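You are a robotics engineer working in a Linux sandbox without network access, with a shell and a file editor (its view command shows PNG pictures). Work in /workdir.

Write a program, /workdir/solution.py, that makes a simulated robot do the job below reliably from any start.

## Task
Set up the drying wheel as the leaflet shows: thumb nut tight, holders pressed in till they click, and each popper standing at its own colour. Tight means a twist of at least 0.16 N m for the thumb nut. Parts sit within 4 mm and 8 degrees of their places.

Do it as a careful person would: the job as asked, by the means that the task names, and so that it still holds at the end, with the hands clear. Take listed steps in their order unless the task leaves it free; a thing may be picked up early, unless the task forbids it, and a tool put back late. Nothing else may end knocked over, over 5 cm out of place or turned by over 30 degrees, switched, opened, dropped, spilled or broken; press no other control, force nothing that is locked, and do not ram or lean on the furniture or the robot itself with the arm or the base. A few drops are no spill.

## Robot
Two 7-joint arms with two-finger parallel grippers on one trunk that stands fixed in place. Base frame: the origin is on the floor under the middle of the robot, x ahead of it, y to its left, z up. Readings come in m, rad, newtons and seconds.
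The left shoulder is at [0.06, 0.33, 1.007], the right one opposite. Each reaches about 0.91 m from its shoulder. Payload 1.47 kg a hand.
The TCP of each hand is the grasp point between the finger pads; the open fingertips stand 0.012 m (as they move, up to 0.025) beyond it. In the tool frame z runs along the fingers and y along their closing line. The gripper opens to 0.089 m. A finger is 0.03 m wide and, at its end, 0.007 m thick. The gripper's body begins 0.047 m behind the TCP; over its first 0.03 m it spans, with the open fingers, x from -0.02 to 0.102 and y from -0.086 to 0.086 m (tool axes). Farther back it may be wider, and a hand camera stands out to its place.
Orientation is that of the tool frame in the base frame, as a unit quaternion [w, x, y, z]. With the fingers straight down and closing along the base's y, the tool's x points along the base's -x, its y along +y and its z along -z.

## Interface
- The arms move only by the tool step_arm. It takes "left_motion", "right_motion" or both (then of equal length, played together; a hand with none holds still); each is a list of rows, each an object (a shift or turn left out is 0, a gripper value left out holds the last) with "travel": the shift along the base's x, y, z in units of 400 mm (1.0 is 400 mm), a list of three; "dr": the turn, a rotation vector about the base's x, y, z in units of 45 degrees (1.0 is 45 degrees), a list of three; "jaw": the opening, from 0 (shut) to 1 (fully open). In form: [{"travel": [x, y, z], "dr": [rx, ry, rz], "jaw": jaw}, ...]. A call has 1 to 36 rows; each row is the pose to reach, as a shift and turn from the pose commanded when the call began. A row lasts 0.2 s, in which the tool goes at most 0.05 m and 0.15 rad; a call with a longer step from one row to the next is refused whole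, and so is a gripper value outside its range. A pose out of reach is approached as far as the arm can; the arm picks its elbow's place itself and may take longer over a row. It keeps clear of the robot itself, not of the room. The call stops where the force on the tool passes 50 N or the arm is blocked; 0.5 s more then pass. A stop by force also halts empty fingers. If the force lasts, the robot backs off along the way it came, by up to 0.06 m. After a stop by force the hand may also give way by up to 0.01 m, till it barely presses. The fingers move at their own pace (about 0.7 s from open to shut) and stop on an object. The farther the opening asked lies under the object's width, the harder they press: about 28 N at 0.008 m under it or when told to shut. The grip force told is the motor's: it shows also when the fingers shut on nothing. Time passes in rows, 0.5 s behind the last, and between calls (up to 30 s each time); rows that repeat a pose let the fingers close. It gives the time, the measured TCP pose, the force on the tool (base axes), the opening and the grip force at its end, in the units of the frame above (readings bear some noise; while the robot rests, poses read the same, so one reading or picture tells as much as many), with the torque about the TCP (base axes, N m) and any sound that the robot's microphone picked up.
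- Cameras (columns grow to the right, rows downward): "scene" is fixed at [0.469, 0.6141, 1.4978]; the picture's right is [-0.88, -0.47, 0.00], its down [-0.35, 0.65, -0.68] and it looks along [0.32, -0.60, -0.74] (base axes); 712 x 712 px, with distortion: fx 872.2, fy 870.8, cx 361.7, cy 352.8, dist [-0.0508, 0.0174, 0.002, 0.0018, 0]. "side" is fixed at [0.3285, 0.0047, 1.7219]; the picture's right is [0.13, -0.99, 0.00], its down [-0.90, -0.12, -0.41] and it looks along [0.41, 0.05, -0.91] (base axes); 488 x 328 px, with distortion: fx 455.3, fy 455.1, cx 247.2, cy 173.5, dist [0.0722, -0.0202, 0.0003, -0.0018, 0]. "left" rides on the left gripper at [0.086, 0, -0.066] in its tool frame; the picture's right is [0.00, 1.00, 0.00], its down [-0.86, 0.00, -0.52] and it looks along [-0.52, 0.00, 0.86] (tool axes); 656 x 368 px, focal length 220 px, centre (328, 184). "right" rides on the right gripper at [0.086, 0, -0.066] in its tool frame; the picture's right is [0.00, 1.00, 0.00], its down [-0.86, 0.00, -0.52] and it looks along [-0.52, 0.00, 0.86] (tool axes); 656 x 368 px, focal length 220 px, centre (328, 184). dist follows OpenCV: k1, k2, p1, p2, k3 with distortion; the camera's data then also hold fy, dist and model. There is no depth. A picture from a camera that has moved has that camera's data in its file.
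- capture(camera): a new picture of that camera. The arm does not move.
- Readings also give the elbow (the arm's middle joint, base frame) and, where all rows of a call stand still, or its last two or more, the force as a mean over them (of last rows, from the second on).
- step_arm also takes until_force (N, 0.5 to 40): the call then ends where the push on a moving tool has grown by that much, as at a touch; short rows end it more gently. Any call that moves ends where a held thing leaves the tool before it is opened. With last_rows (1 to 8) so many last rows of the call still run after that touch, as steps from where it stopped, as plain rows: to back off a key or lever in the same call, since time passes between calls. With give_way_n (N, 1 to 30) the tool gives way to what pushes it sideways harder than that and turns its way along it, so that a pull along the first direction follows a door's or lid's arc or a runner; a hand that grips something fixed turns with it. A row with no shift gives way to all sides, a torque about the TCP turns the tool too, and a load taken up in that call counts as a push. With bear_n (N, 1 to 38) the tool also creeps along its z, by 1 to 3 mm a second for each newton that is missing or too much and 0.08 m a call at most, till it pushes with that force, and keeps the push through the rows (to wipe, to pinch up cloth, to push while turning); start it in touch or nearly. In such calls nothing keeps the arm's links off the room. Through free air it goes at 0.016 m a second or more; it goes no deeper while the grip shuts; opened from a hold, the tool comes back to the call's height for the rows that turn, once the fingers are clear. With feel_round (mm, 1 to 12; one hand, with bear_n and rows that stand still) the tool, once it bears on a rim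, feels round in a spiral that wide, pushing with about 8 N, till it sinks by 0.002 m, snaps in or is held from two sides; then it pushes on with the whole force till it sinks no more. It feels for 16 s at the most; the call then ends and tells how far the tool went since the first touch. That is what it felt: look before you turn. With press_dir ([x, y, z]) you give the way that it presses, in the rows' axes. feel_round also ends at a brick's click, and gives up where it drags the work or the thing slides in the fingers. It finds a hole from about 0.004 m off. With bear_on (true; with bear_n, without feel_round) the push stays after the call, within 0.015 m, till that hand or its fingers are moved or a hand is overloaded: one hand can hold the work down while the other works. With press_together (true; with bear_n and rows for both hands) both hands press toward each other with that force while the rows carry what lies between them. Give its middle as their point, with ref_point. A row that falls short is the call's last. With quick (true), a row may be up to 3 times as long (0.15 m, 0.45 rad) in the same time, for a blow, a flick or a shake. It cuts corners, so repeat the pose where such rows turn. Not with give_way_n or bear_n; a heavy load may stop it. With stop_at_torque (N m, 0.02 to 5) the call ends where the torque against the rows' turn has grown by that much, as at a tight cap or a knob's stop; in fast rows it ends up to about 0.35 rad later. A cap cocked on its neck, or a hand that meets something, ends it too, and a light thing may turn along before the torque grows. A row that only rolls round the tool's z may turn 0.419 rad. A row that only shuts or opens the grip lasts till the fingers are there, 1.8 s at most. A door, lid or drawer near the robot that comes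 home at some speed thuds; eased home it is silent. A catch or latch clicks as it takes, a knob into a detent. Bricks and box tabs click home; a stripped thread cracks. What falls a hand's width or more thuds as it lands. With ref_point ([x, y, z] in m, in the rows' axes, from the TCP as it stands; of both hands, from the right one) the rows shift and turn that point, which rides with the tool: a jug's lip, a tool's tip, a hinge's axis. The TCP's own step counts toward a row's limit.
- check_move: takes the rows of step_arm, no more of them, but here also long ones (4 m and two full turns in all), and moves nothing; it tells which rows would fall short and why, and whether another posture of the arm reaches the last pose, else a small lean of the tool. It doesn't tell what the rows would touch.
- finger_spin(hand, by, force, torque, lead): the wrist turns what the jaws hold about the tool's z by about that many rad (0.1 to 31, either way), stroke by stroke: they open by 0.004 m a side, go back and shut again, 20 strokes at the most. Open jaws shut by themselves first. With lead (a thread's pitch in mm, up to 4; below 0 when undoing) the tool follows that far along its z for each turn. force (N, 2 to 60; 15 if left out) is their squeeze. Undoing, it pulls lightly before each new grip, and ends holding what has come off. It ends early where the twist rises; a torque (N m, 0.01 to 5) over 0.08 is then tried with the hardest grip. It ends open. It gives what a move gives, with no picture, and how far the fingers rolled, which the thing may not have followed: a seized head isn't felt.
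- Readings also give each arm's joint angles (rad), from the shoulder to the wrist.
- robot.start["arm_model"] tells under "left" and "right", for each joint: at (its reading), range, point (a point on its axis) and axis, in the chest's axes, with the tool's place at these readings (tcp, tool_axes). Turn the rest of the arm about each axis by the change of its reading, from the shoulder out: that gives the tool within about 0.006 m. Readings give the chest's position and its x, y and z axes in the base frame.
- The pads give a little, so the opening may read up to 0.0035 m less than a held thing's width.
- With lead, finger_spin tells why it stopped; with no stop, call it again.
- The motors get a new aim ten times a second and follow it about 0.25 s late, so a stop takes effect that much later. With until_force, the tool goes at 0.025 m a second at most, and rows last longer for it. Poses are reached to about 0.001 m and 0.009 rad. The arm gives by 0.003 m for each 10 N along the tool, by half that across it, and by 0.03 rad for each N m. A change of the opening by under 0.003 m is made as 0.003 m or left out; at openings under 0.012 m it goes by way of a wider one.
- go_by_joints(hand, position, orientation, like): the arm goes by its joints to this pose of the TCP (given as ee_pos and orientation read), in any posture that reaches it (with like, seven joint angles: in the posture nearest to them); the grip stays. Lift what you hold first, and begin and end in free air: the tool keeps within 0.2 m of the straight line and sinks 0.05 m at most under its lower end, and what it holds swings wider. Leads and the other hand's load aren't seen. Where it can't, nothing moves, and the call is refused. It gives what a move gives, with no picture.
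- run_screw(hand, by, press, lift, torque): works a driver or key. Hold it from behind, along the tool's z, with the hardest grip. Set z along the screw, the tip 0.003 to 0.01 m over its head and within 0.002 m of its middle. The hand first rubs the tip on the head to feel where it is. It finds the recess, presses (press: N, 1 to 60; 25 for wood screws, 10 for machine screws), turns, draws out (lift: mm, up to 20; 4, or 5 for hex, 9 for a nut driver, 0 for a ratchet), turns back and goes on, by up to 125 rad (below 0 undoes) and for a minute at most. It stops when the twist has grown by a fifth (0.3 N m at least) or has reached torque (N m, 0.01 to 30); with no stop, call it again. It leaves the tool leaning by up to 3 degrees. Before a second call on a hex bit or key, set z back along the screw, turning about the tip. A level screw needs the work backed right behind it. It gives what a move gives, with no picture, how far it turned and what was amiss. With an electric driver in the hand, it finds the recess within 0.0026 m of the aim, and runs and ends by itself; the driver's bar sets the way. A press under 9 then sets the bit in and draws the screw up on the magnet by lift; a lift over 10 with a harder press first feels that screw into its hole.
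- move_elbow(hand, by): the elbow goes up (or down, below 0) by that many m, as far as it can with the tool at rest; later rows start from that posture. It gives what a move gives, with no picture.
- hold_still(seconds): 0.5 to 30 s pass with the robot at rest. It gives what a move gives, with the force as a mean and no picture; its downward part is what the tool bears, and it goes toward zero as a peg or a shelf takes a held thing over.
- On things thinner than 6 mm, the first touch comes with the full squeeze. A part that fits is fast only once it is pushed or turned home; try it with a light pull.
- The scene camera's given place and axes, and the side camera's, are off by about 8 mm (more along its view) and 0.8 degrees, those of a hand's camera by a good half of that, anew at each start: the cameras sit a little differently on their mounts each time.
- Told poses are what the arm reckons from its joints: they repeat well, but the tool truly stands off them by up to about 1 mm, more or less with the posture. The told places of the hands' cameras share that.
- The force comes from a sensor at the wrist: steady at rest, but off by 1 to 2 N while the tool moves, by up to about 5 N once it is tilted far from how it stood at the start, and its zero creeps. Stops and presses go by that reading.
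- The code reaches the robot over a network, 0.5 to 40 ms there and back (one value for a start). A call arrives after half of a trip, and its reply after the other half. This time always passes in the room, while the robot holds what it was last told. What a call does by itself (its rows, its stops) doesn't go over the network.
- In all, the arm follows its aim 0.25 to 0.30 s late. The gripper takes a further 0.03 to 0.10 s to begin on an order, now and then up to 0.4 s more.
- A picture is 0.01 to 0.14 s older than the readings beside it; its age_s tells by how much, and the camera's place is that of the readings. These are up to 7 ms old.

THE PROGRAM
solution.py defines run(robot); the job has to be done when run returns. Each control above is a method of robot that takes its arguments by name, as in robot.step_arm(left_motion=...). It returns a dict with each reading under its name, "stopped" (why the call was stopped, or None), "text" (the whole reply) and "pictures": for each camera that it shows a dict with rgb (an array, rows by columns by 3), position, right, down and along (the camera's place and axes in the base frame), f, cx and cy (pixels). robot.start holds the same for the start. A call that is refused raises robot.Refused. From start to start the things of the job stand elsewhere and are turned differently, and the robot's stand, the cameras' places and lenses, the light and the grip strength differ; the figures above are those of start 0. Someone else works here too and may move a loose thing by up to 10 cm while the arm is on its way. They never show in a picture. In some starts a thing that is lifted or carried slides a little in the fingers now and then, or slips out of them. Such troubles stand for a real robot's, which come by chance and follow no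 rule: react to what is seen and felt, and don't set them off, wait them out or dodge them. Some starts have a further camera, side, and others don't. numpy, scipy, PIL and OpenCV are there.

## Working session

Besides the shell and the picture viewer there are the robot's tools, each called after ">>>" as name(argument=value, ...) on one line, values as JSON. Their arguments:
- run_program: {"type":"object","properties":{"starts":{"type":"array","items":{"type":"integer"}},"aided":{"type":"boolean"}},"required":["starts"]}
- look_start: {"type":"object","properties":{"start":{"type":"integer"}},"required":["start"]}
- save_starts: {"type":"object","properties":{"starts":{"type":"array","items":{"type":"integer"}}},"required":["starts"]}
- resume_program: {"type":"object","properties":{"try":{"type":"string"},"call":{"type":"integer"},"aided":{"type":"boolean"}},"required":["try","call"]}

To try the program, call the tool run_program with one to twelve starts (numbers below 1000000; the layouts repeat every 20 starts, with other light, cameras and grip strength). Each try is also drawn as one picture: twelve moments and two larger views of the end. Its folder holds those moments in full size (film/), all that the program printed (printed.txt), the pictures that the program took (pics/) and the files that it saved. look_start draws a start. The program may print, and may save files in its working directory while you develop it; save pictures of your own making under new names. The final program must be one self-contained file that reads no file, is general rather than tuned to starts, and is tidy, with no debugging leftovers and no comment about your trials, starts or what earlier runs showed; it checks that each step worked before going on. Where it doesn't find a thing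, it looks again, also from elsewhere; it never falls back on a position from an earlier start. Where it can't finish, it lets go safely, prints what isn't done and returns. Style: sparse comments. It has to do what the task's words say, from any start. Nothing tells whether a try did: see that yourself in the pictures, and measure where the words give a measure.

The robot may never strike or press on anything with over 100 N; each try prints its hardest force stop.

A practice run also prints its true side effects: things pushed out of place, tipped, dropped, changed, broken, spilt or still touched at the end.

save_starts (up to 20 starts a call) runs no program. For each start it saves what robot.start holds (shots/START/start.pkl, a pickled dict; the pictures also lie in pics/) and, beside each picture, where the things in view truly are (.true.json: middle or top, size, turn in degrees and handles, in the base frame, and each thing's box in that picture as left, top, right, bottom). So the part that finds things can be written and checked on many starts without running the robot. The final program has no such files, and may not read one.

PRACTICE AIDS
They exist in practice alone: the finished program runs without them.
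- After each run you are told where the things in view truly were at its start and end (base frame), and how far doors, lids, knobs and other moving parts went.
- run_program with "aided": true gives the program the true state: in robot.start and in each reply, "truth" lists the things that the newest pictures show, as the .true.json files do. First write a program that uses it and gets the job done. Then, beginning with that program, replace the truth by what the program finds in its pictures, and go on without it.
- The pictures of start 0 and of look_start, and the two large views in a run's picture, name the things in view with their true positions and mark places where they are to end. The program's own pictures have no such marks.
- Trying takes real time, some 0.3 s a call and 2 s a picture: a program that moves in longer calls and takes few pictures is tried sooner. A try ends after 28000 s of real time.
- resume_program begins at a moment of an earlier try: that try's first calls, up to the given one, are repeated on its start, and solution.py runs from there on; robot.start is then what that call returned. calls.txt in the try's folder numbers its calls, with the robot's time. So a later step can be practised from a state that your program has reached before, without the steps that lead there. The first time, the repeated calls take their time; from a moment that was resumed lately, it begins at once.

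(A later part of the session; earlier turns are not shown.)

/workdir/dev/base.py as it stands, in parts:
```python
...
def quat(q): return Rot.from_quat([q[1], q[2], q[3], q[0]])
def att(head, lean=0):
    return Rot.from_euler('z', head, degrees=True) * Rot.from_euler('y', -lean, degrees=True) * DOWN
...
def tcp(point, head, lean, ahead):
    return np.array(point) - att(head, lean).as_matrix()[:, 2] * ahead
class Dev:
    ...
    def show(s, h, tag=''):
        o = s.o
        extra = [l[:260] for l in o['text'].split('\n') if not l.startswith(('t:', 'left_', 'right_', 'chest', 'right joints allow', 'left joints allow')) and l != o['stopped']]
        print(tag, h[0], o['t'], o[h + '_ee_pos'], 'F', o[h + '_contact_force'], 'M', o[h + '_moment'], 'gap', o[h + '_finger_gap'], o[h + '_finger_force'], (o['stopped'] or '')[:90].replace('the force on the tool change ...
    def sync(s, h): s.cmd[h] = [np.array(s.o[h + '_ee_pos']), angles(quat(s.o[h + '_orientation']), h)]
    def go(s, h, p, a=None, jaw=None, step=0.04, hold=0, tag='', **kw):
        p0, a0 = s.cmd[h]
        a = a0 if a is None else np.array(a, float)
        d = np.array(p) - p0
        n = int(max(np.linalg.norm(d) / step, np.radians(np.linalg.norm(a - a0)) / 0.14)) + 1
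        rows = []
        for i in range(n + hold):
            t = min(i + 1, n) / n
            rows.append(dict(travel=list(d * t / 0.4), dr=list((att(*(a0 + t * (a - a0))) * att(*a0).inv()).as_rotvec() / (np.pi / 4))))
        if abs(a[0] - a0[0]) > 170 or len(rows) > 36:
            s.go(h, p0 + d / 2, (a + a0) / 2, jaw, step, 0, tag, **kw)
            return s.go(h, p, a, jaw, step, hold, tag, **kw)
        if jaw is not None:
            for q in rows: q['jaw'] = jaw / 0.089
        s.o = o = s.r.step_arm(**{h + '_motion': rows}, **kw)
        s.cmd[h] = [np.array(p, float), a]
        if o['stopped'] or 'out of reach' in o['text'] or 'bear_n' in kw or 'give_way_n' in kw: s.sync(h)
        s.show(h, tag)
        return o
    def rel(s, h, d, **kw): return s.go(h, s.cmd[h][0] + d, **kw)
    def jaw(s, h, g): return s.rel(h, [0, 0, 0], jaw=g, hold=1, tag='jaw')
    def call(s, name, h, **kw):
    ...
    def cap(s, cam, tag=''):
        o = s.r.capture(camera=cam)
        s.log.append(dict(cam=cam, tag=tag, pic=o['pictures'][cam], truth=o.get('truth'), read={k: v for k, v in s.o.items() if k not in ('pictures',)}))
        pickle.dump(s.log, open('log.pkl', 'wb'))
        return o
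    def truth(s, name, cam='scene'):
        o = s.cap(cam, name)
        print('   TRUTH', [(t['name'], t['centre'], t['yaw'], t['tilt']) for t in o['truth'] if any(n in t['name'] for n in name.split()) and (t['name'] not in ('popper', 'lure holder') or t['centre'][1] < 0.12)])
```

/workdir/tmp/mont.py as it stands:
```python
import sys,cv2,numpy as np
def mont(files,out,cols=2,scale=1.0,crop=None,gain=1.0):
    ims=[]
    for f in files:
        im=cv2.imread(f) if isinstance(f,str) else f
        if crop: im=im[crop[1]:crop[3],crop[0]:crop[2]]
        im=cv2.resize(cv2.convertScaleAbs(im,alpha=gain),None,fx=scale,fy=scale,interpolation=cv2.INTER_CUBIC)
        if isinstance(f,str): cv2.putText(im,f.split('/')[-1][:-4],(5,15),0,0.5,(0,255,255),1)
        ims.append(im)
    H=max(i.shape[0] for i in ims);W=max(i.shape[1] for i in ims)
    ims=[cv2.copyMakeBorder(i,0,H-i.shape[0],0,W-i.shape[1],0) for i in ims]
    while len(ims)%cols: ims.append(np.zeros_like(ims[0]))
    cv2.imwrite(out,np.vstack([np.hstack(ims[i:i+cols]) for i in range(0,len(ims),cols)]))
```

>>> resume_program(try="004_start0", call=51, aided=true)

```text
start 0: the program ran to its end; ended at 419 s after 102 calls; force stops 0; side effects: none; picture: runs/005_start0/film.png
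truly, at the start (base frame, m): turner motor middle [0.676, 0.025, 0.801], turned -90.0 degrees; drying wheel middle [0.756, -0.155, 0.761], turned -150.0 degrees; clamp collar middle [0.596, -0.11, 0.753], turned -90.0 degrees; popper middle [0.741, 0.215, 0.806], turned 60.0 degrees; popper middle [0.811, 0.27, 0.806], turned 85.0 degrees; popper middle [0.741, 0.16, 0.806], turned 110.0 degrees; popper middle [0.811, 0.16, 0.806], turned 60.0 degrees; popper middle [0.811, 0.215, 0.806], turned 85.0 degrees; popper middle [0.741, 0.27, 0.806], turned 110.0 degrees; thumb nut middle [0.596, -0.185, 0.757], turned -90.0 degrees; lure holder middle [0.656, 0.27, 0.768], turned -90.0 degrees; lure holder middle [0.656, 0.215, 0.768], turned -90.0 degrees; lure holder middle [0.656, 0.16, 0.768], turned -90.0 degrees; lure holder middle [0.586, 0.27, 0.768], turned -90.0 degrees; lure holder middle [0.586, 0.215, 0.768], turned -90.0 degrees; lure holder middle [0.586, 0.16, 0.768], turned -90.0 degrees
truly, at the end (base frame, m): turner motor middle [0.676, 0.024, 0.801], turned -90.0 degrees; drying wheel middle [0.675, 0.025, 0.823], turned -85.0 degrees; clamp collar middle [0.676, 0.025, 0.839], turned -87.0 degrees; popper middle [0.741, 0.215, 0.806], turned 60.0 degrees; popper middle [0.811, 0.27, 0.806], turned 85.0 degrees; popper middle [0.741, 0.16, 0.806], turned 110.0 degrees; popper middle [0.811, 0.16, 0.806], turned 60.0 degrees; popper middle [0.811, 0.215, 0.806], turned 85.0 degrees; popper middle [0.741, 0.27, 0.806], turned 110.0 degrees; thumb nut middle [0.676, 0.024, 0.851], turned -79.0 degrees; lure holder middle [0.735, -0.003, 0.827], turned -89.0 degrees; lure holder middle [0.677, -0.049, 0.834], turned -86.0 degrees; lure holder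 middle [0.641, -0.011, 0.828], turned -82.0 degrees; lure holder middle [0.618, 0.051, 0.83], turned -83.0 degrees; lure holder middle [0.67, 0.089, 0.826], turned -83.0 degrees; lure holder middle [0.729, 0.062, 0.826], turned -83.0 degrees
 0.036 0.0  
 l 392.2 [0.6602, -0.0456, 0.906] F [-0.4, -0.4, -1.4] M [0.05, -0.11, 0.04] gap 0.036 0.1  
 l 394.4 [0.6464, 0.271, 0.8988] F [-0.4, -0.9, -0.5] M [0.11, -0.08, 0.06] gap 0.036 0.0  
 l 395.6 [0.6465, 0.2717, 0.8187] F [-0.4, -0.6, -0.6] M [0.08, -0.08, 0.04] gap 0.036 0.0  
 l 396.6 [0.6467, 0.2714, 0.7888] F [-0.5, -0.8, -0.5] M [0.11, -0.1, 0.04] gap 0.036 0.0  
jaw l 398.0 [0.6468, 0.272, 0.7896] F [-0.2, 1.3, 1.5] M [0.18, -0.09, 0.05] gap 0.018 27.5  
 l 400.0 [0.6466, 0.2716, 0.8092] F [-0.4, -0.6, -1.0] M [0.07, -0.09, 0.03] gap 0.018 28.0  
 l 401.4 [0.6466, 0.2713, 0.899] F [-0.4, -0.6, -0.5] M [0.08, -0.09, 0.02] gap 0.018 27.4  
 l 403.8 [0.7262, -0.0064, 0.8985] F [-0.4, -0.5, -0.7] M [0.06, -0.08, 0.03] gap 0.018 28.1  
 l 405.2 [0.7256, -0.0061, 0.8586] F [-0.7, -0.6, -0.5] M [0.08, -0.11, 0.05] gap 0.018 28.0  
   TRUTH [('lure holder', [0.734, -0.009, 0.838], -90.0, 1), ('lure holder', [0.675, -0.049, 0.834], -88.0, 0), ('lure holder', [0.637, -0.009, 0.828], -85.0, 90), ('lure holder', [0.619, 0.053, 0.83], -85.0, 6), ('lure holder', [0.672, 0.089, 0.826], -84.0, 1), ('lure holder', [0.73, 0.061, 0.826], -85.0, 1)]
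TOUCH l 408.0 [0.7261, -0.0064, 0.8539] F [-0.3, -0.7, 0.9] M [0.09, -0.06, 0.04] gap 0.018 28.2 stopped in row 11 (left hand): TOUCH; the  
FEEL l 416.5 [0.7258, -0.0012, 0.8471] F [-1.0, -0.8, 1.6] M [0.13, -0.09, 0.04] gap 0.018 28.2 stopped in row 3 (left hand): it sank and bears again, or is held from two sides; the comm ['the left tool went since the first touch: [-0.0007, 0.0052, -0.0065]', 'heard: snap']
   TRUTH [('lure holder', [0.735, -0.004, 0.827], -90.0, 5), ('lure holder', [0.675, -0.049, 0.833], -88.0, 1), ('lure holder', [0.64, -0.01, 0.828], -83.0, 91), ('lure holder', [0.618, 0.052, 0.832], -85.0, 7), ('lure holder', [0.671, 0.089, 0.827], -84.0, 2), ('lure holder', [0.729, 0.061, 0.826], -85.0, 1)]
jaw l 417.8 [0.7264, -0.0011, 0.8471] F [-0.7, -1.4, 1.2] M [0.07, -0.08, 0.05] gap 0.0355 0.0  
 l 418.8 [0.7266, -0.0002, 0.9063] F [-0.4, -0.5, -0.6] M [0.05, -0.08, 0.03] gap 0.0355 0.0  
   TRUTH [('turner motor', [0.676, 0.024, 0.801], -90.0, 0), ('drying wheel', [0.675, 0.025, 0.823], -85.0, 0), ('lure holder', [0.735, -0.003, 0.827], -89.0, 4), ('lure holder', [0.677, -0.049, 0.834], -86.0, 0), ('lure holder', [0.641, -0.011, 0.828], -82.0, 90), ('lure holder', [0.618, 0.051, 0.83], -83.0, 6), ('lure holder', [0.67, 0.089, 0.826], -83.0, 1), ('lure holder', [0.729, 0.062, 0.826], -83.0, 1)]
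```

```bash
cd /workdir; ls runs; grep -E "TOUCH|FEEL|TRUTH|^jaw" runs/005_start0/printed.txt | sed "s/'lure holder', //g; s/stopped in row//; s/(left hand)//" | cut -c1-290 | head -36
```

```text
002_start0
003_start0
004_start0
005_start0
jaw l 243.5 [0.5783, 0.1632, 0.7959] F [-0.4, -0.8, -0.5] M [0.1, -0.05, 0.06] gap 0.0168 27.8  
   TRUTH [([0.733, 0.057, 0.839], -88.0, 0)]
TOUCH l 252.8 [0.7256, 0.0601, 0.8607] F [-0.3, -0.6, 0.5] M [0.11, -0.04, 0.05] gap 0.0168 27.8  11 : TOUCH; the  
FEEL l 258.2 [0.7236, 0.0603, 0.8523] F [-1.0, -0.6, 1.3] M [0.08, -0.16, 0.03] gap 0.0168 27.8  3 : it sank and bears again, or is held from two sides; the comm ['the left tool went since the first touch: [-0.0022, 0.0006, -0.008]', 'heard: snap']
   TRUTH [([0.732, 0.057, 0.826], -88.0, 2)]
jaw l 259.4 [0.7247, 0.0602, 0.851] F [-0.5, -0.7, -0.5] M [0.09, -0.09, 0.06] gap 0.036 0.1  
jaw l 265.8 [0.5799, 0.218, 0.7958] F [-0.4, -1.1, -0.4] M [0.09, -0.09, 0.05] gap 0.0168 27.8  
   TRUTH [([0.677, 0.09, 0.838], -89.0, 0), ([0.731, 0.057, 0.826], -88.0, 1)]
TOUCH l 274.8 [0.671, 0.0927, 0.8603] F [-0.7, -0.5, 0.8] M [0.07, -0.08, 0.05] gap 0.0168 27.8  11 : TOUCH; the  
FEEL l 280.2 [0.6694, 0.0922, 0.8519] F [-1.2, -0.3, 2.2] M [0.15, -0.09, 0.06] gap 0.0168 28.0  3 : it sank and bears again, or is held from two sides; the comm ['the left tool went since the first touch: [-0.0018, -0.0005, -0.008]', 'heard: snap']
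   TRUTH [([0.676, 0.09, 0.826], -89.0, 1), ([0.732, 0.057, 0.826], -89.0, 1)]
jaw l 281.4 [0.6701, 0.0917, 0.8503] F [-0.6, -0.7, -0.4] M [0.09, -0.1, 0.05] gap 0.036 0.1  
jaw l 287.6 [0.5793, 0.2725, 0.7948] F [-0.5, -0.6, 0.0] M [0.08, -0.09, 0.04] gap 0.0168 28.0  
   TRUTH [([0.62, 0.058, 0.839], -90.0, 0), ([0.676, 0.089, 0.826], -89.0, 2), ([0.732, 0.056, 0.826], -89.0, 1)]
TOUCH l 298.7 [0.6127, 0.0601, 0.8588] F [-0.4, -0.9, 0.4] M [0.12, -0.1, 0.06] gap 0.0168 28.5  11 : TOUCH; the  
FEEL l 315.9 [0.6151, 0.058, 0.8546] F [-5.4, 6.8, 8.2] M [0.38, 0.06, 0.13] gap 0.0163 28.8  ['the left tool went since the first touch: [0.0023, -0.002, -0.0032]']
   TRUTH [([0.622, 0.056, 0.829], -89.0, 5), ([0.677, 0.089, 0.826], -88.0, 0), ([0.733, 0.056, 0.827], -89.0, 0)]
jaw l 318.2 [0.6149, 0.0577, 0.8549] F [-0.4, -0.8, -0.4] M [0.1, -0.07, 0.05] gap 0.036 0.1  
jaw l 325.6 [0.6495, 0.1614, 0.7938] F [0.7, 3.5, 0.9] M [0.22, -0.15, 0.08] gap 0.0168 28.2  
   TRUTH [([0.619, -0.012, 0.833], -88.0, 2), ([0.621, 0.055, 0.83], -88.0, 6), ([0.675, 0.089, 0.827], -87.0, 1), ([0.732, 0.058, 0.828], -88.0, 1)]
TOUCH l 334.6 [0.6143, -0.0096, 0.866] F [0.0, -1.0, 1.2] M [0.02, -0.09, 0.04] gap 0.0163 28.2  5 : TOUCH; the c 
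FEEL l 351.8 [0.6138, -0.0127, 0.8625] F [5.5, 2.0, 7.7] M [0.17, -0.38, 0.07] gap 0.0168 27.8  ['the left tool went since the first touch: [-0.0005, -0.0032, -0.0035]']
   TRUTH [([0.617, -0.014, 0.833], -87.0, 9), ([0.618, 0.053, 0.83], -85.0, 6), ([0.671, 0.089, 0.828], -84.0, 1), ([0.73, 0.061, 0.828], -85.0, 1)]
jaw l 354.3 [0.6137, -0.014, 0.8623] F [-0.5, -0.8, -0.6] M [0.1, -0.1, 0.05] gap 0.036 0.1  
jaw l 362.6 [0.6429, 0.2185, 0.7903] F [0.6, 4.4, 1.4] M [0.25, -0.14, 0.12] gap 0.0168 28.1  
   TRUTH [([0.675, -0.048, 0.836], -86.0, 0), ([0.637, -0.009, 0.828], -85.0, 90), ([0.618, 0.053, 0.83], -85.0, 6), ([0.671, 0.089, 0.826], -84.0, 1), ([0.73, 0.061, 0.826], -85.0, 1)]
TOUCH l 371.9 [0.6622, -0.0441, 0.8548] F [-0.6, -0.6, 0.6] M [0.09, -0.11, 0.05] gap 0.0168 27.9  10 : TOUCH; the  
FEEL l 389.1 [0.6623, -0.0442, 0.8541] F [-1.5, 1.9, 7.8] M [0.18, -0.15, 0.08] gap 0.0168 27.8  ['the left tool went since the first touch: [0.0, -0.0001, -0.0003]']
   TRUTH [([0.675, -0.049, 0.833], -88.0, 0), ([0.637, -0.01, 0.827], -84.0, 90), ([0.619, 0.052, 0.831], -85.0, 7), ([0.671, 0.089, 0.828], -84.0, 2), ([0.73, 0.061, 0.827], -84.0, 1)]
jaw l 391.2 [0.6621, -0.0442, 0.8548] F [-0.4, -0.6, -0.5] M [0.08, -0.09, 0.04] gap 0.036 0.0  
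jaw l 398.0 [0.6468, 0.272, 0.7896] F [-0.2, 1.3, 1.5] M [0.18, -0.09, 0.05] gap 0.018 27.5  
   TRUTH [([0.734, -0.009, 0.838], -90.0, 1), ([0.675, -0.049, 0.834], -88.0, 0), ([0.637, -0.009, 0.828], -85.0, 90), ([0.619, 0.053, 0.83], -85.0, 6), ([0.672, 0.089, 0.826], -84.0, 1), ([0.73, 0.061, 0.826], -85.0, 1)]
TOUCH l 408.0 [0.7261, -0.0064, 0.8539] F [-0.3, -0.7, 0.9] M [0.09, -0.06, 0.04] gap 0.018 28.2  11 : TOUCH; the  
FEEL l 416.5 [0.7258, -0.0012, 0.8471] F [-1.0, -0.8, 1.6] M [0.13, -0.09, 0.04] gap 0.018 28.2  3 : it sank and bears again, or is held from two sides; the comm ['the left tool went since the first touch: [-0.0007, 0.0052, -0.0065]', 'heard: snap']
   TRUTH [([0.735, -0.004, 0.827], -90.0, 5), ([0.675, -0.049, 0.833], -88.0, 1), ([0.64, -0.01, 0.828], -83.0, 91), ([0.618, 0.052, 0.832], -85.0, 7), ([0.671, 0.089, 0.827], -84.0, 2), ([0.729, 0.061, 0.826], -85.0, 1)]
jaw l 417.8 [0.7264, -0.0011, 0.8471] F [-0.7, -1.4, 1.2] M [0.07, -0.08, 0.05] gap 0.0355 0.0  
```

View /workdir/runs/005_start0/film.png

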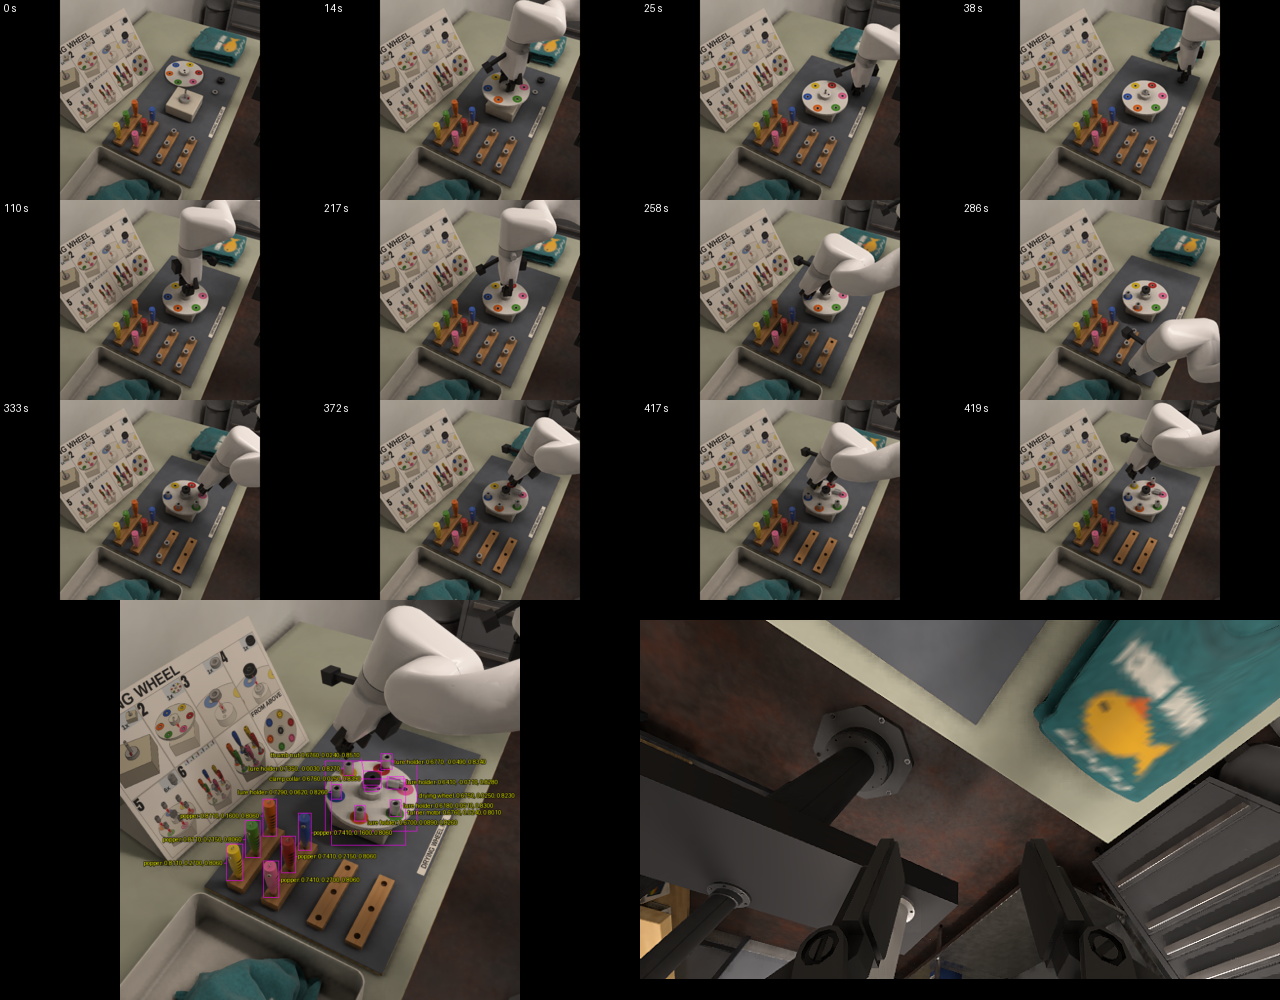

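```bash
cd /workdir; python3 - <<'E'
import sys,pickle; sys.path.insert(0,'tmp')
from mont import mont
L=pickle.load(open('runs/004_start0/log.pkl','rb')); L2=pickle.load(open('runs/005_start0/log.pkl','rb'))
print([(i,l['tag']) for i,l in enumerate(L)]); print([(i,l['tag']) for i,l in enumerate(L2)])
g=lambda l:l['pic']['rgb'][...,::-1].copy()
mont([g(L[i]) for i in (3,4,9,13,15,16)]+[g(L2[i]) for i in (1,5,7)],'tmp/a.png',3,1.5,crop=(128,60,528,368))
E
```

```text
[(0, 'wheel'), (1, 'wheel held'), (2, 'wheel'), (3, 'wheel motor'), (4, 'wheel motor'), (5, 'wheel motor'), (6, 'collar'), (7, 'collar'), (8, 'collar held'), (9, 'collar'), (10, 'collar'), (11, 'collar wheel'), (12, 'nut'), (13, 'nut'), (14, 'nut held'), (15, 'nut'), (16, 'nut'), (17, 'nut motor wheel'), (18, 'nut motor wheel'), (19, 'nut motor wheel'), (20, 'nut on')]
[(0, 'wheel'), (1, 'wheel'), (2, 'wheel'), (3, 'wheel'), (4, 'wheel'), (5, 'holder'), (6, 'holder'), (7, 'holder'), (8, 'holder'), (9, 'holder'), (10, 'holder'), (11, 'holder'), (12, 'holder'), (13, 'holder'), (14, 'holder'), (15, 'holder'), (16, 'holder'), (17, 'holder'), (18, 'holder'), (19, 'holder'), (20, 'holder'), (21, 'holder wheel motor')]
```

View /workdir/tmp/a.png

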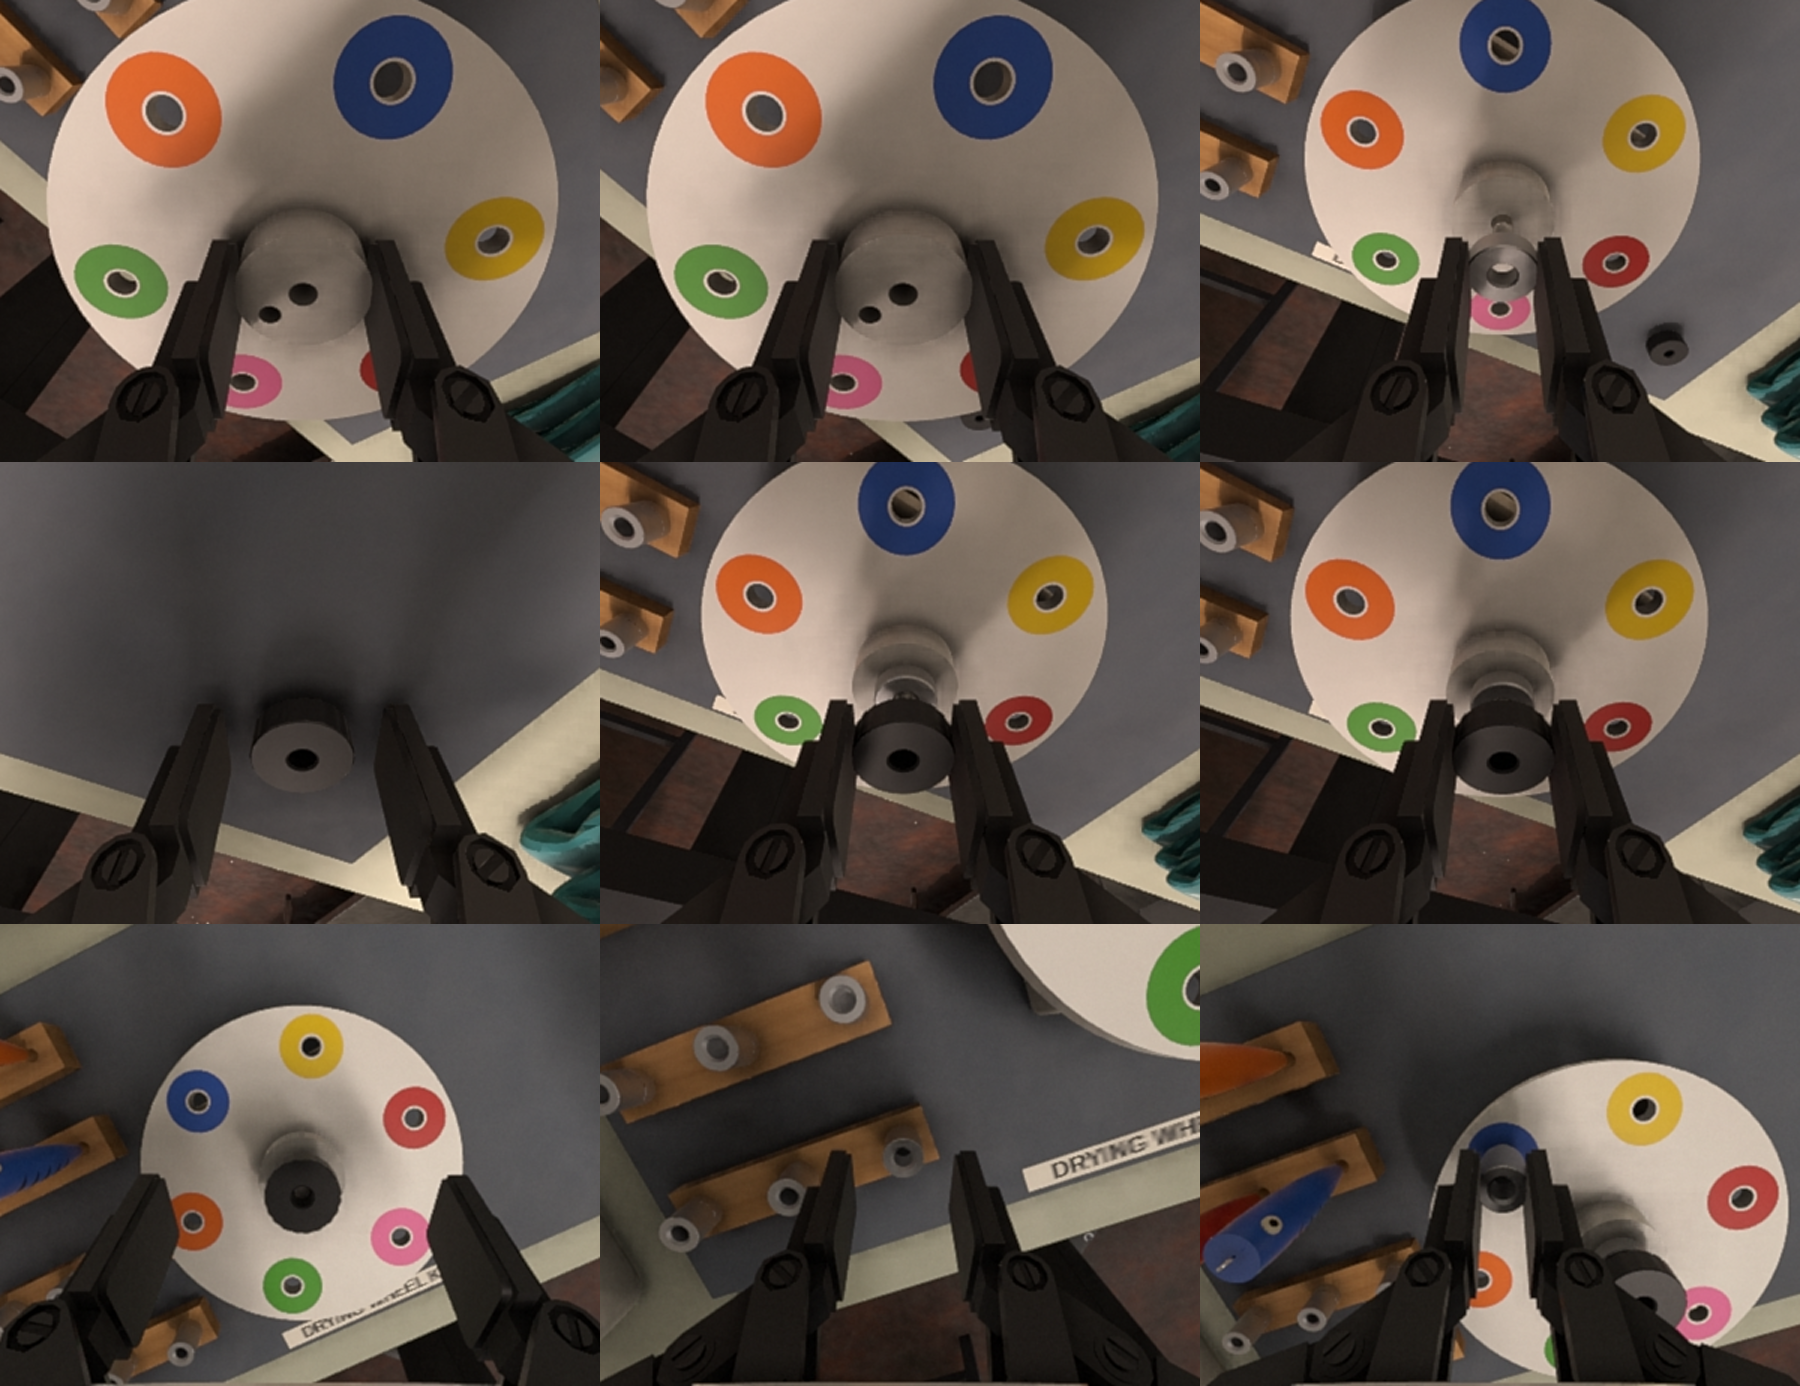

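```bash
cd /workdir; python3 - <<'E'
s=open('dev/base.py').read()
a=s.index('    def go(s, h'); b=s.index('    def rel(')
s=s[:a]+'''    def go(s, h, p, a=None, jaw=None, step=0.04, hold=0, tag='', quiet=False, **kw):
        s.sync(h); p0, a0 = s.cmd[h]; R0 = quat(s.o[h + '_orientation'])
        turn = a is not None
        a = a0 if a is None else np.array(a, float)
        d = np.array(p) - p0
        n = int(max(np.linalg.norm(d) / step, np.radians(np.linalg.norm(a - a0)) / 0.13)) + 1
        rows = []
        for i in range(n + hold):
            t = min(i + 1, n) / n
            rows.append(dict(travel=list(d * t / 0.4)))
            if turn: rows[-1]['dr'] = list((att(*(a0 + t * (a - a0))) * R0.inv()).as_rotvec() / (np.pi / 4))
        if abs(a[0] - a0[0]) > 170 or len(rows) > 36:
            s.go(h, p0 + d / 2, (a + a0) / 2, jaw, step, 0, tag, **kw)
            return s.go(h, p, a, jaw, step, hold, tag, **kw)
        if jaw is not None:
            for q in rows: q['jaw'] = jaw / 0.089
        s.o = o = s.r.step_arm(**{h + '_motion': rows}, **kw)
        s.sync(h)
        if tag or o['stopped'] or 'out of reach' in o['text']: s.show(h, tag)
        return o
    def exact(s, h, p, a, **kw):
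        s.go(h, p, a, hold=2, **kw); s.go(h, p, a, hold=1)
'''+s[b:]
s=s.replace("hold=1, tag='jaw')","hold=1)")
open('dev/base.py','w').write(s)
E
cat > solution.py <<'E'
import sys; sys.path.insert(0, '/workdir/dev')
from base import *
def run(robot):
    robot.start = robot.hold_still(seconds=0.5)
    d = Dev(robot); up = np.array([0, 0, 1.])
    d.go('right', [0.5, -0.25, 1.0])
    h = 'left'; M = np.array([0.6757, 0.025, 0.819])
    d.go(h, [0.55, 0.2, 0.95], (-90, 0))
    d.go(h, [0.80, 0.05, 0.93], (-20, 60), jaw=0.089, hold=1); d.cap(h, 'leaflet')
    d.go(h, [0.86, 0.03, 0.84], (-10, 65), hold=1, until_force=3); d.cap(h, 'leaflet')
    d.go(h, [0.80, 0.05, 0.93], (-20, 60))
    H = [(0.586, 0.16), (0.586, 0.215), (0.586, 0.27), (0.656, 0.16), (0.656, 0.215), (0.656, 0.27)]
    P = [(0.741, 0.16), (0.811, 0.16), (0.741, 0.215)]
    a = (-20, 15)
    for k, ang in enumerate((90, 30, 150)):
        g = tcp([*H[k], 0.767], *a, 0.025)
        d.go(h, [0.65, 0.15, 0.92], a, jaw=0.036)
        d.go(h, g + 0.05 * up); d.exact(h, g + 0.02 * up, a); d.go(h, g, hold=1)
        d.jaw(h, 0); d.show(h, 'grip')
        d.rel(h, 0.02 * up, step=0.004, hold=1); d.rel(h, 0.09 * up, hold=1)
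        S = M + 0.065 * np.array([np.cos(np.radians(ang)), np.sin(np.radians(ang)), 0])
        g = tcp(S + (0.014 + 0.002) * up, *a, 0.025)
        d.go(h, g + 0.04 * up); d.exact(h, g, a); d.truth('holder', h)
        if k < 2:
            for i in range(22):
                d.rel(h, -0.001 * up, hold=2, tag='push')
                if 'heard' in d.o['text'] and 0: break
                if d.o[h + '_contact_force'][2] > 30: break
        else:
            d.rel(h, -0.02 * up, step=0.001, until_force=35, tag='PUSH')
        d.truth('holder wheel motor', h)
        d.rel(h, 0.002 * up, hold=1, tag='ease')
        d.jaw(h, 0.036); d.rel(h, 0.06 * up); d.truth('holder wheel motor', h)
    a = (-20, 22)
    for k, ang in enumerate((30, 90, 150)):
        g = tcp([*P[k], 0.833], *a, 0.025)
        d.go(h, g + 0.08 * up, a, jaw=0.044); d.exact(h, g + 0.04 * up, a); d.cap(h, 'popper'); d.go(h, g, hold=1); d.cap(h, 'popper')
        d.jaw(h, 0); d.show(h, 'grip'); d.cap(h, 'popper held')
        d.rel(h, 0.02 * up, step=0.004, hold=1, tag='lift'); d.rel(h, 0.12 * up, hold=1); d.cap(h, 'popper held')
        S = M + 0.065 * np.array([np.cos(np.radians(ang)), np.sin(np.radians(ang)), 0])
        g = tcp(S + (0.022 + 0.08 + 0.004) * up, *a, 0.025)
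        d.go(h, g + 0.04 * up); d.exact(h, g, a); d.truth('popper', h); d.cap('scene')
        d.rel(h, -0.03 * up, step=0.001, until_force=4, tag='TOUCH'); d.truth('popper', h)
        d.jaw(h, 0.044); d.rel(h, 0.06 * up); d.truth('popper holder', h)
E
```

```text
(no output)
```

>>> resume_program(try="004_start0", call=51, aided=true)

```text
start 0: the program ran to its end; ended at 424 s after 167 calls; force stops 0; side effects: none; picture: runs/006_start0/film.png
truly, at the start (base frame, m): turner motor middle [0.676, 0.025, 0.801], turned -90.0 degrees; drying wheel middle [0.756, -0.155, 0.761], turned -150.0 degrees; clamp collar middle [0.596, -0.11, 0.753], turned -90.0 degrees; popper middle [0.741, 0.215, 0.806], turned 60.0 degrees; popper middle [0.811, 0.27, 0.806], turned 85.0 degrees; popper middle [0.741, 0.16, 0.806], turned 110.0 degrees; popper middle [0.811, 0.16, 0.806], turned 60.0 degrees; popper middle [0.811, 0.215, 0.806], turned 85.0 degrees; popper middle [0.741, 0.27, 0.806], turned 110.0 degrees; thumb nut middle [0.596, -0.185, 0.757], turned -90.0 degrees; lure holder middle [0.656, 0.27, 0.768], turned -90.0 degrees; lure holder middle [0.656, 0.215, 0.768], turned -90.0 degrees; lure holder middle [0.656, 0.16, 0.768], turned -90.0 degrees; lure holder middle [0.586, 0.27, 0.768], turned -90.0 degrees; lure holder middle [0.586, 0.215, 0.768], turned -90.0 degrees; lure holder middle [0.586, 0.16, 0.768], turned -90.0 degrees
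truly, at the end (base frame, m): turner motor middle [0.677, 0.025, 0.801], turned -90.0 degrees; drying wheel middle [0.677, 0.024, 0.823], turned -95.0 degrees; clamp collar middle [0.677, 0.024, 0.839], turned -85.0 degrees; popper middle [0.575, 0.086, 0.761], turned -83.0 degrees; popper middle [0.811, 0.27, 0.806], turned 85.0 degrees; popper middle [0.695, 0.215, 0.759], turned -116.0 degrees; popper middle [0.719, 0.091, 0.759], turned 84.0 degrees; popper middle [0.811, 0.215, 0.806], turned 85.0 degrees; popper middle [0.741, 0.27, 0.806], turned 110.0 degrees; thumb nut middle [0.677, 0.025, 0.851], turned -79.0 degrees; lure holder middle [0.656, 0.27, 0.768], turned -90.0 degrees; lure holder middle [0.656, 0.215, 0.768], turned -85.0 degrees; lure holder middle [0.656, 0.16, 0.768], turned -90.0 degrees; lure holder middle [0.63, 0.078, 0.828], turned -17.0 degrees; lure holder middle [0.736, 0.033, 0.828], turned 177.0 degrees; lure holder middle [0.661, 0.095, 0.828], turned -97.0 degrees
.3 [0.615, 0.0594, 0.8559] F [-9.7, 2.6, 22.2] M [0.05, 0.08, 0.0] gap 0.0168 27.3  
   TRUTH [('turner motor', [0.677, 0.025, 0.801], -90.0, 0), ('drying wheel', [0.677, 0.024, 0.823], -96.0, 0), ('lure holder', [0.622, 0.058, 0.834], -88.0, 0), ('lure holder', [0.736, 0.033, 0.828], 176.0, 90), ('lure holder', [0.667, 0.094, 0.828], -98.0, 90)]
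grip l 359.1 [0.7317, 0.1636, 0.856] F [-0.3, -0.7, -0.5] M [0.11, -0.08, 0.06] gap 0.0219 28.0  
lift l 361.1 [0.7313, 0.1637, 0.8758] F [-0.6, -0.7, -0.8] M [0.09, -0.12, 0.07] gap 0.0219 27.6  
   TRUTH [('popper', [0.733, 0.058, 0.898], 110.0, 0)]
TOUCH l 375.0 [0.7239, 0.0607, 0.9212] F [-0.4, -0.7, 0.2] M [0.06, -0.13, 0.06] gap 0.0219 28.4 stopped in row 31 (left hand): TOUCH; the  
   TRUTH [('popper', [0.733, 0.057, 0.871], 110.0, 0)]
   TRUTH [('popper', [0.733, 0.056, 0.872], 110.0, 1), ('lure holder', [0.622, 0.058, 0.834], -88.0, 0), ('lure holder', [0.736, 0.033, 0.828], 176.0, 90), ('lure holder', [0.667, 0.094, 0.828], -98.0, 90)]
grip l 385.4 [0.8023, 0.1632, 0.8567] F [-0.5, -0.7, -0.4] M [0.1, -0.08, 0.06] gap 0.0216 28.1  
lift l 387.5 [0.8022, 0.164, 0.8769] F [-0.5, -0.8, -0.9] M [0.1, -0.1, 0.06] gap 0.0216 28.4  
   TRUTH [('popper', [0.733, 0.057, 0.872], 110.0, 0), ('popper', [0.676, 0.09, 0.898], 60.0, 0)]
TOUCH l 397.5 [0.6678, 0.0933, 0.9339] F [-0.6, -0.6, -0.5] M [0.07, -0.13, 0.05] gap 0.0216 27.8 stopped in row 19 (left hand): TOUCH; the  ['heard: thud']
   TRUTH [('popper', [0.677, 0.09, 0.883], 60.0, 1)]
   TRUTH [('popper', [0.719, 0.091, 0.759], 84.0, 86), ('lure holder', [0.63, 0.078, 0.828], -17.0, 90), ('lure holder', [0.736, 0.033, 0.828], 176.0, 90), ('lure holder', [0.661, 0.095, 0.828], -97.0, 90)]
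grip l 406.3 [0.7322, 0.2175, 0.8564] F [-0.6, -0.8, -0.4] M [0.08, -0.11, 0.06] gap 0.0216 27.6  
lift l 408.4 [0.7318, 0.2182, 0.8769] F [-0.5, -0.6, -0.7] M [0.07, -0.09, 0.05] gap 0.0216 27.4  
   TRUTH [('popper', [0.62, 0.057, 0.898], 60.0, 0), ('popper', [0.719, 0.091, 0.759], 84.0, 86)]
TOUCH l 421.2 [0.6107, 0.0604, 0.9217] F [-0.3, -0.6, 0.2] M [0.06, -0.11, 0.04] gap 0.0216 27.4 stopped in row 31 (left hand): TOUCH; the  
   TRUTH [('popper', [0.62, 0.057, 0.871], 60.0, 0), ('popper', [0.719, 0.091, 0.759], 84.0, 86)]
   TRUTH [('popper', [0.575, 0.09, 0.762], -84.0, 84), ('popper', [0.719, 0.091, 0.759], 84.0, 86), ('lure holder', [0.63, 0.078, 0.828], -17.0, 90), ('lure holder', [0.736, 0.033, 0.828], 177.0, 90), ('lure holder', [0.661, 0.095, 0.828], -97.0, 90)]
```

```bash
cd /workdir; sed "s/'lure holder', //g; s/stopped in row//; s/(left hand)//; s/gap.*//" runs/006_start0/printed.txt | cut -c1-200 | sed -n '1,26p;50,62p'; grep -n heard runs/006_start0/printed.txt | cut -c1-60; python3 - <<'E'
import sys,pickle; sys.path.insert(0,'tmp')
from mont import mont
L=pickle.load(open('runs/006_start0/log.pkl','rb'))
print([(i,l['tag']) for i,l in enumerate(L)])
g=lambda l:l['pic']['rgb'][::-1,::-1,::-1].copy()
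mont([g(L[1])],'tmp/a.png',1,2.2,gain=1.3)
E
```

```text
grip l 245.4 [0.5784, 0.1622, 0.7914] F [-0.5, -0.5, 0.0] M [0.1, -0.06, 0.04] 
   TRUTH [([0.678, 0.09, 0.836], -89.0, 0)]
push l 253.4 [0.67, 0.092, 0.8574] F [-0.1, -0.6, -0.6] M [0.08, -0.04, 0.04] 
push l 254.6 [0.6701, 0.0919, 0.8569] F [-0.1, -0.7, 0.2] M [0.06, -0.07, 0.03] 
push l 255.8 [0.6701, 0.0919, 0.8566] F [-0.1, -0.6, 1.5] M [0.06, -0.06, 0.03] 
push l 257.0 [0.67, 0.0918, 0.8563] F [-0.4, -0.6, 2.1] M [0.06, -0.1, 0.04] 
push l 258.2 [0.6701, 0.0918, 0.8562] F [-0.8, -0.4, 3.3] M [0.05, -0.08, 0.03] 
push l 259.4 [0.67, 0.0917, 0.8561] F [-0.1, -0.1, 4.4] M [0.05, -0.12, 0.04] 
push l 260.6 [0.6704, 0.0917, 0.856] F [-1.7, 0.0, 6.0] M [0.05, -0.08, 0.03] 
push l 261.8 [0.6705, 0.0917, 0.8559] F [-1.2, 0.3, 7.0] M [0.04, -0.12, 0.04] 
push l 263.0 [0.671, 0.0919, 0.8559] F [-1.8, 0.4, 8.3] M [0.07, -0.11, 0.04] 
push l 264.2 [0.6712, 0.092, 0.8558] F [-1.3, -0.4, 9.3] M [0.03, -0.11, 0.03] 
push l 265.4 [0.6714, 0.092, 0.8557] F [-2.1, -0.2, 10.6] M [0.01, -0.12, 0.02] 
push l 266.6 [0.6715, 0.0915, 0.8556] F [-1.4, 0.1, 11.3] M [0.01, -0.16, 0.03] 
push l 267.8 [0.6718, 0.0914, 0.8555] F [-2.0, 0.3, 12.9] M [0.02, -0.15, 0.03] 
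push l 269.0 [0.6721, 0.0914, 0.8554] F [-2.7, 0.4, 14.1] M [0.03, -0.14, 0.03] 
push l 270.2 [0.6723, 0.0913, 0.8553] F [-2.1, 0.4, 13.8] M [0.01, -0.18, 0.03] 
push l 271.4 [0.6725, 0.0913, 0.8553] F [-2.4, -0.4, 14.9] M [-0.01, -0.18, 0.03] 
push l 272.6 [0.6726, 0.0913, 0.8552] F [-1.6, -0.1, 16.0] M [0.0, -0.21, 0.03] 
push l 273.8 [0.6729, 0.0913, 0.8551] F [-2.1, 0.1, 17.3] M [0.0, -0.2, 0.03] 
push l 275.0 [0.6732, 0.0912, 0.8551] F [-2.8, 0.4, 18.5] M [-0.02, -0.2, 0.03] 
push l 276.2 [0.6734, 0.0913, 0.8549] F [-3.3, 0.6, 19.7] M [-0.02, -0.19, 0.03] 
push l 277.4 [0.6738, 0.0911, 0.8549] F [-4.1, 0.7, 21.1] M [-0.01, -0.17, 0.03] 
push l 278.6 [0.6738, 0.0911, 0.8548] F [-2.2, 0.0, 21.5] M [-0.03, -0.26, 0.04] 
   TRUTH [('turner motor', [0.676, 0.025, 0.801], -90.0, 0), ('drying wheel', [0.675, 0.025, 0.823], -94.0, 2), ([0.682, 0.088, 0.832], -89.0, 2)]
ease l 279.7 [0.6739, 0.091, 0.8549] F [-0.8, -0.4, 19.0] M [-0.03, -0.3, 0.04] 
push l 322.8 [0.7279, 0.0577, 0.8558] F [-5.4, 0.3, 19.9] M [0.03, 0.06, 0.03] 
push l 324.0 [0.7282, 0.0576, 0.8557] F [-5.8, 0.2, 21.0] M [0.05, 0.07, 0.04] 
   TRUTH [('turner motor', [0.676, 0.025, 0.801], -90.0, 0), ('drying wheel', [0.677, 0.024, 0.823], -96.0, 2), ([0.735, 0.055, 0.832], -88.0, 0), ([0.666, 0.095, 0.827], -98.0, 89)]
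ease l 325.1 [0.7284, 0.0577, 0.8558] F [-4.8, 0.0, 18.9] M [0.03, 0.04, 0.03] 
   TRUTH [('turner motor', [0.676, 0.025, 0.801], -90.0, 0), ('drying wheel', [0.676, 0.024, 0.823], -96.0, 0), ([0.736, 0.033, 0.828], 173.0, 91), ([0.666, 0.094, 0.828], -98.0, 90)]
grip l 335.7 [0.5794, 0.2723, 0.7911] F [-0.5, -0.5, -0.4] M [0.06, -0.09, 0.03] 
   TRUTH [([0.62, 0.057, 0.836], -88.0, 1), ([0.736, 0.033, 0.828], 177.0, 90), ([0.666, 0.094, 0.828], -98.0, 90)]
PUSH l 348.2 [0.6148, 0.0595, 0.8559] F [-10.6, 3.0, 23.8] M [0.04, 0.11, -0.01] 
   TRUTH [('turner motor', [0.677, 0.025, 0.801], -90.0, 0), ('drying wheel', [0.676, 0.024, 0.823], -96.0, 1), ([0.621, 0.057, 0.833], -88.0, 1), ([0.736, 0.033, 0.829], -179.0, 89), ([0.666, 0.095, 
ease l 349.3 [0.615, 0.0594, 0.8559] F [-9.7, 2.6, 22.2] M [0.05, 0.08, 0.0] 
   TRUTH [('turner motor', [0.677, 0.025, 0.801], -90.0, 0), ('drying wheel', [0.677, 0.024, 0.823], -96.0, 0), ([0.622, 0.058, 0.834], -88.0, 0), ([0.736, 0.033, 0.828], 176.0, 90), ([0.667, 0.094, 0
grip l 359.1 [0.7317, 0.1636, 0.856] F [-0.3, -0.7, -0.5] M [0.11, -0.08, 0.06] 
lift l 361.1 [0.7313, 0.1637, 0.8758] F [-0.6, -0.7, -0.8] M [0.09, -0.12, 0.07] 
70:TOUCH l 397.5 [0.6678, 0.0933, 0.9339] F [-0.6, -0.6, -0.
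[(0, 'leaflet'), (1, 'leaflet'), (2, 'holder'), (3, 'holder wheel motor'), (4, 'holder wheel motor'), (5, 'holder'), (6, 'holder wheel motor'), (7, 'holder wheel motor'), (8, 'holder'), (9, 'holder wheel motor'), (10, 'holder wheel motor'), (11, 'popper'), (12, 'popper'), (13, 'popper held'), (14, 'popper held'), (15, 'popper'), (16, ''), (17, 'popper'), (18, 'popper holder'), (19, 'popper'), (20, 'popper'), (21, 'popper held'), (22, 'popper held'), (23, 'popper'), (24, ''), (25, 'popper'), (26, 'popper holder'), (27, 'popper'), (28, 'popper'), (29, 'popper held'), (30, 'popper held'), (31, 'popper'), (32, ''), (33, 'popper'), (34, 'popper holder')]
```

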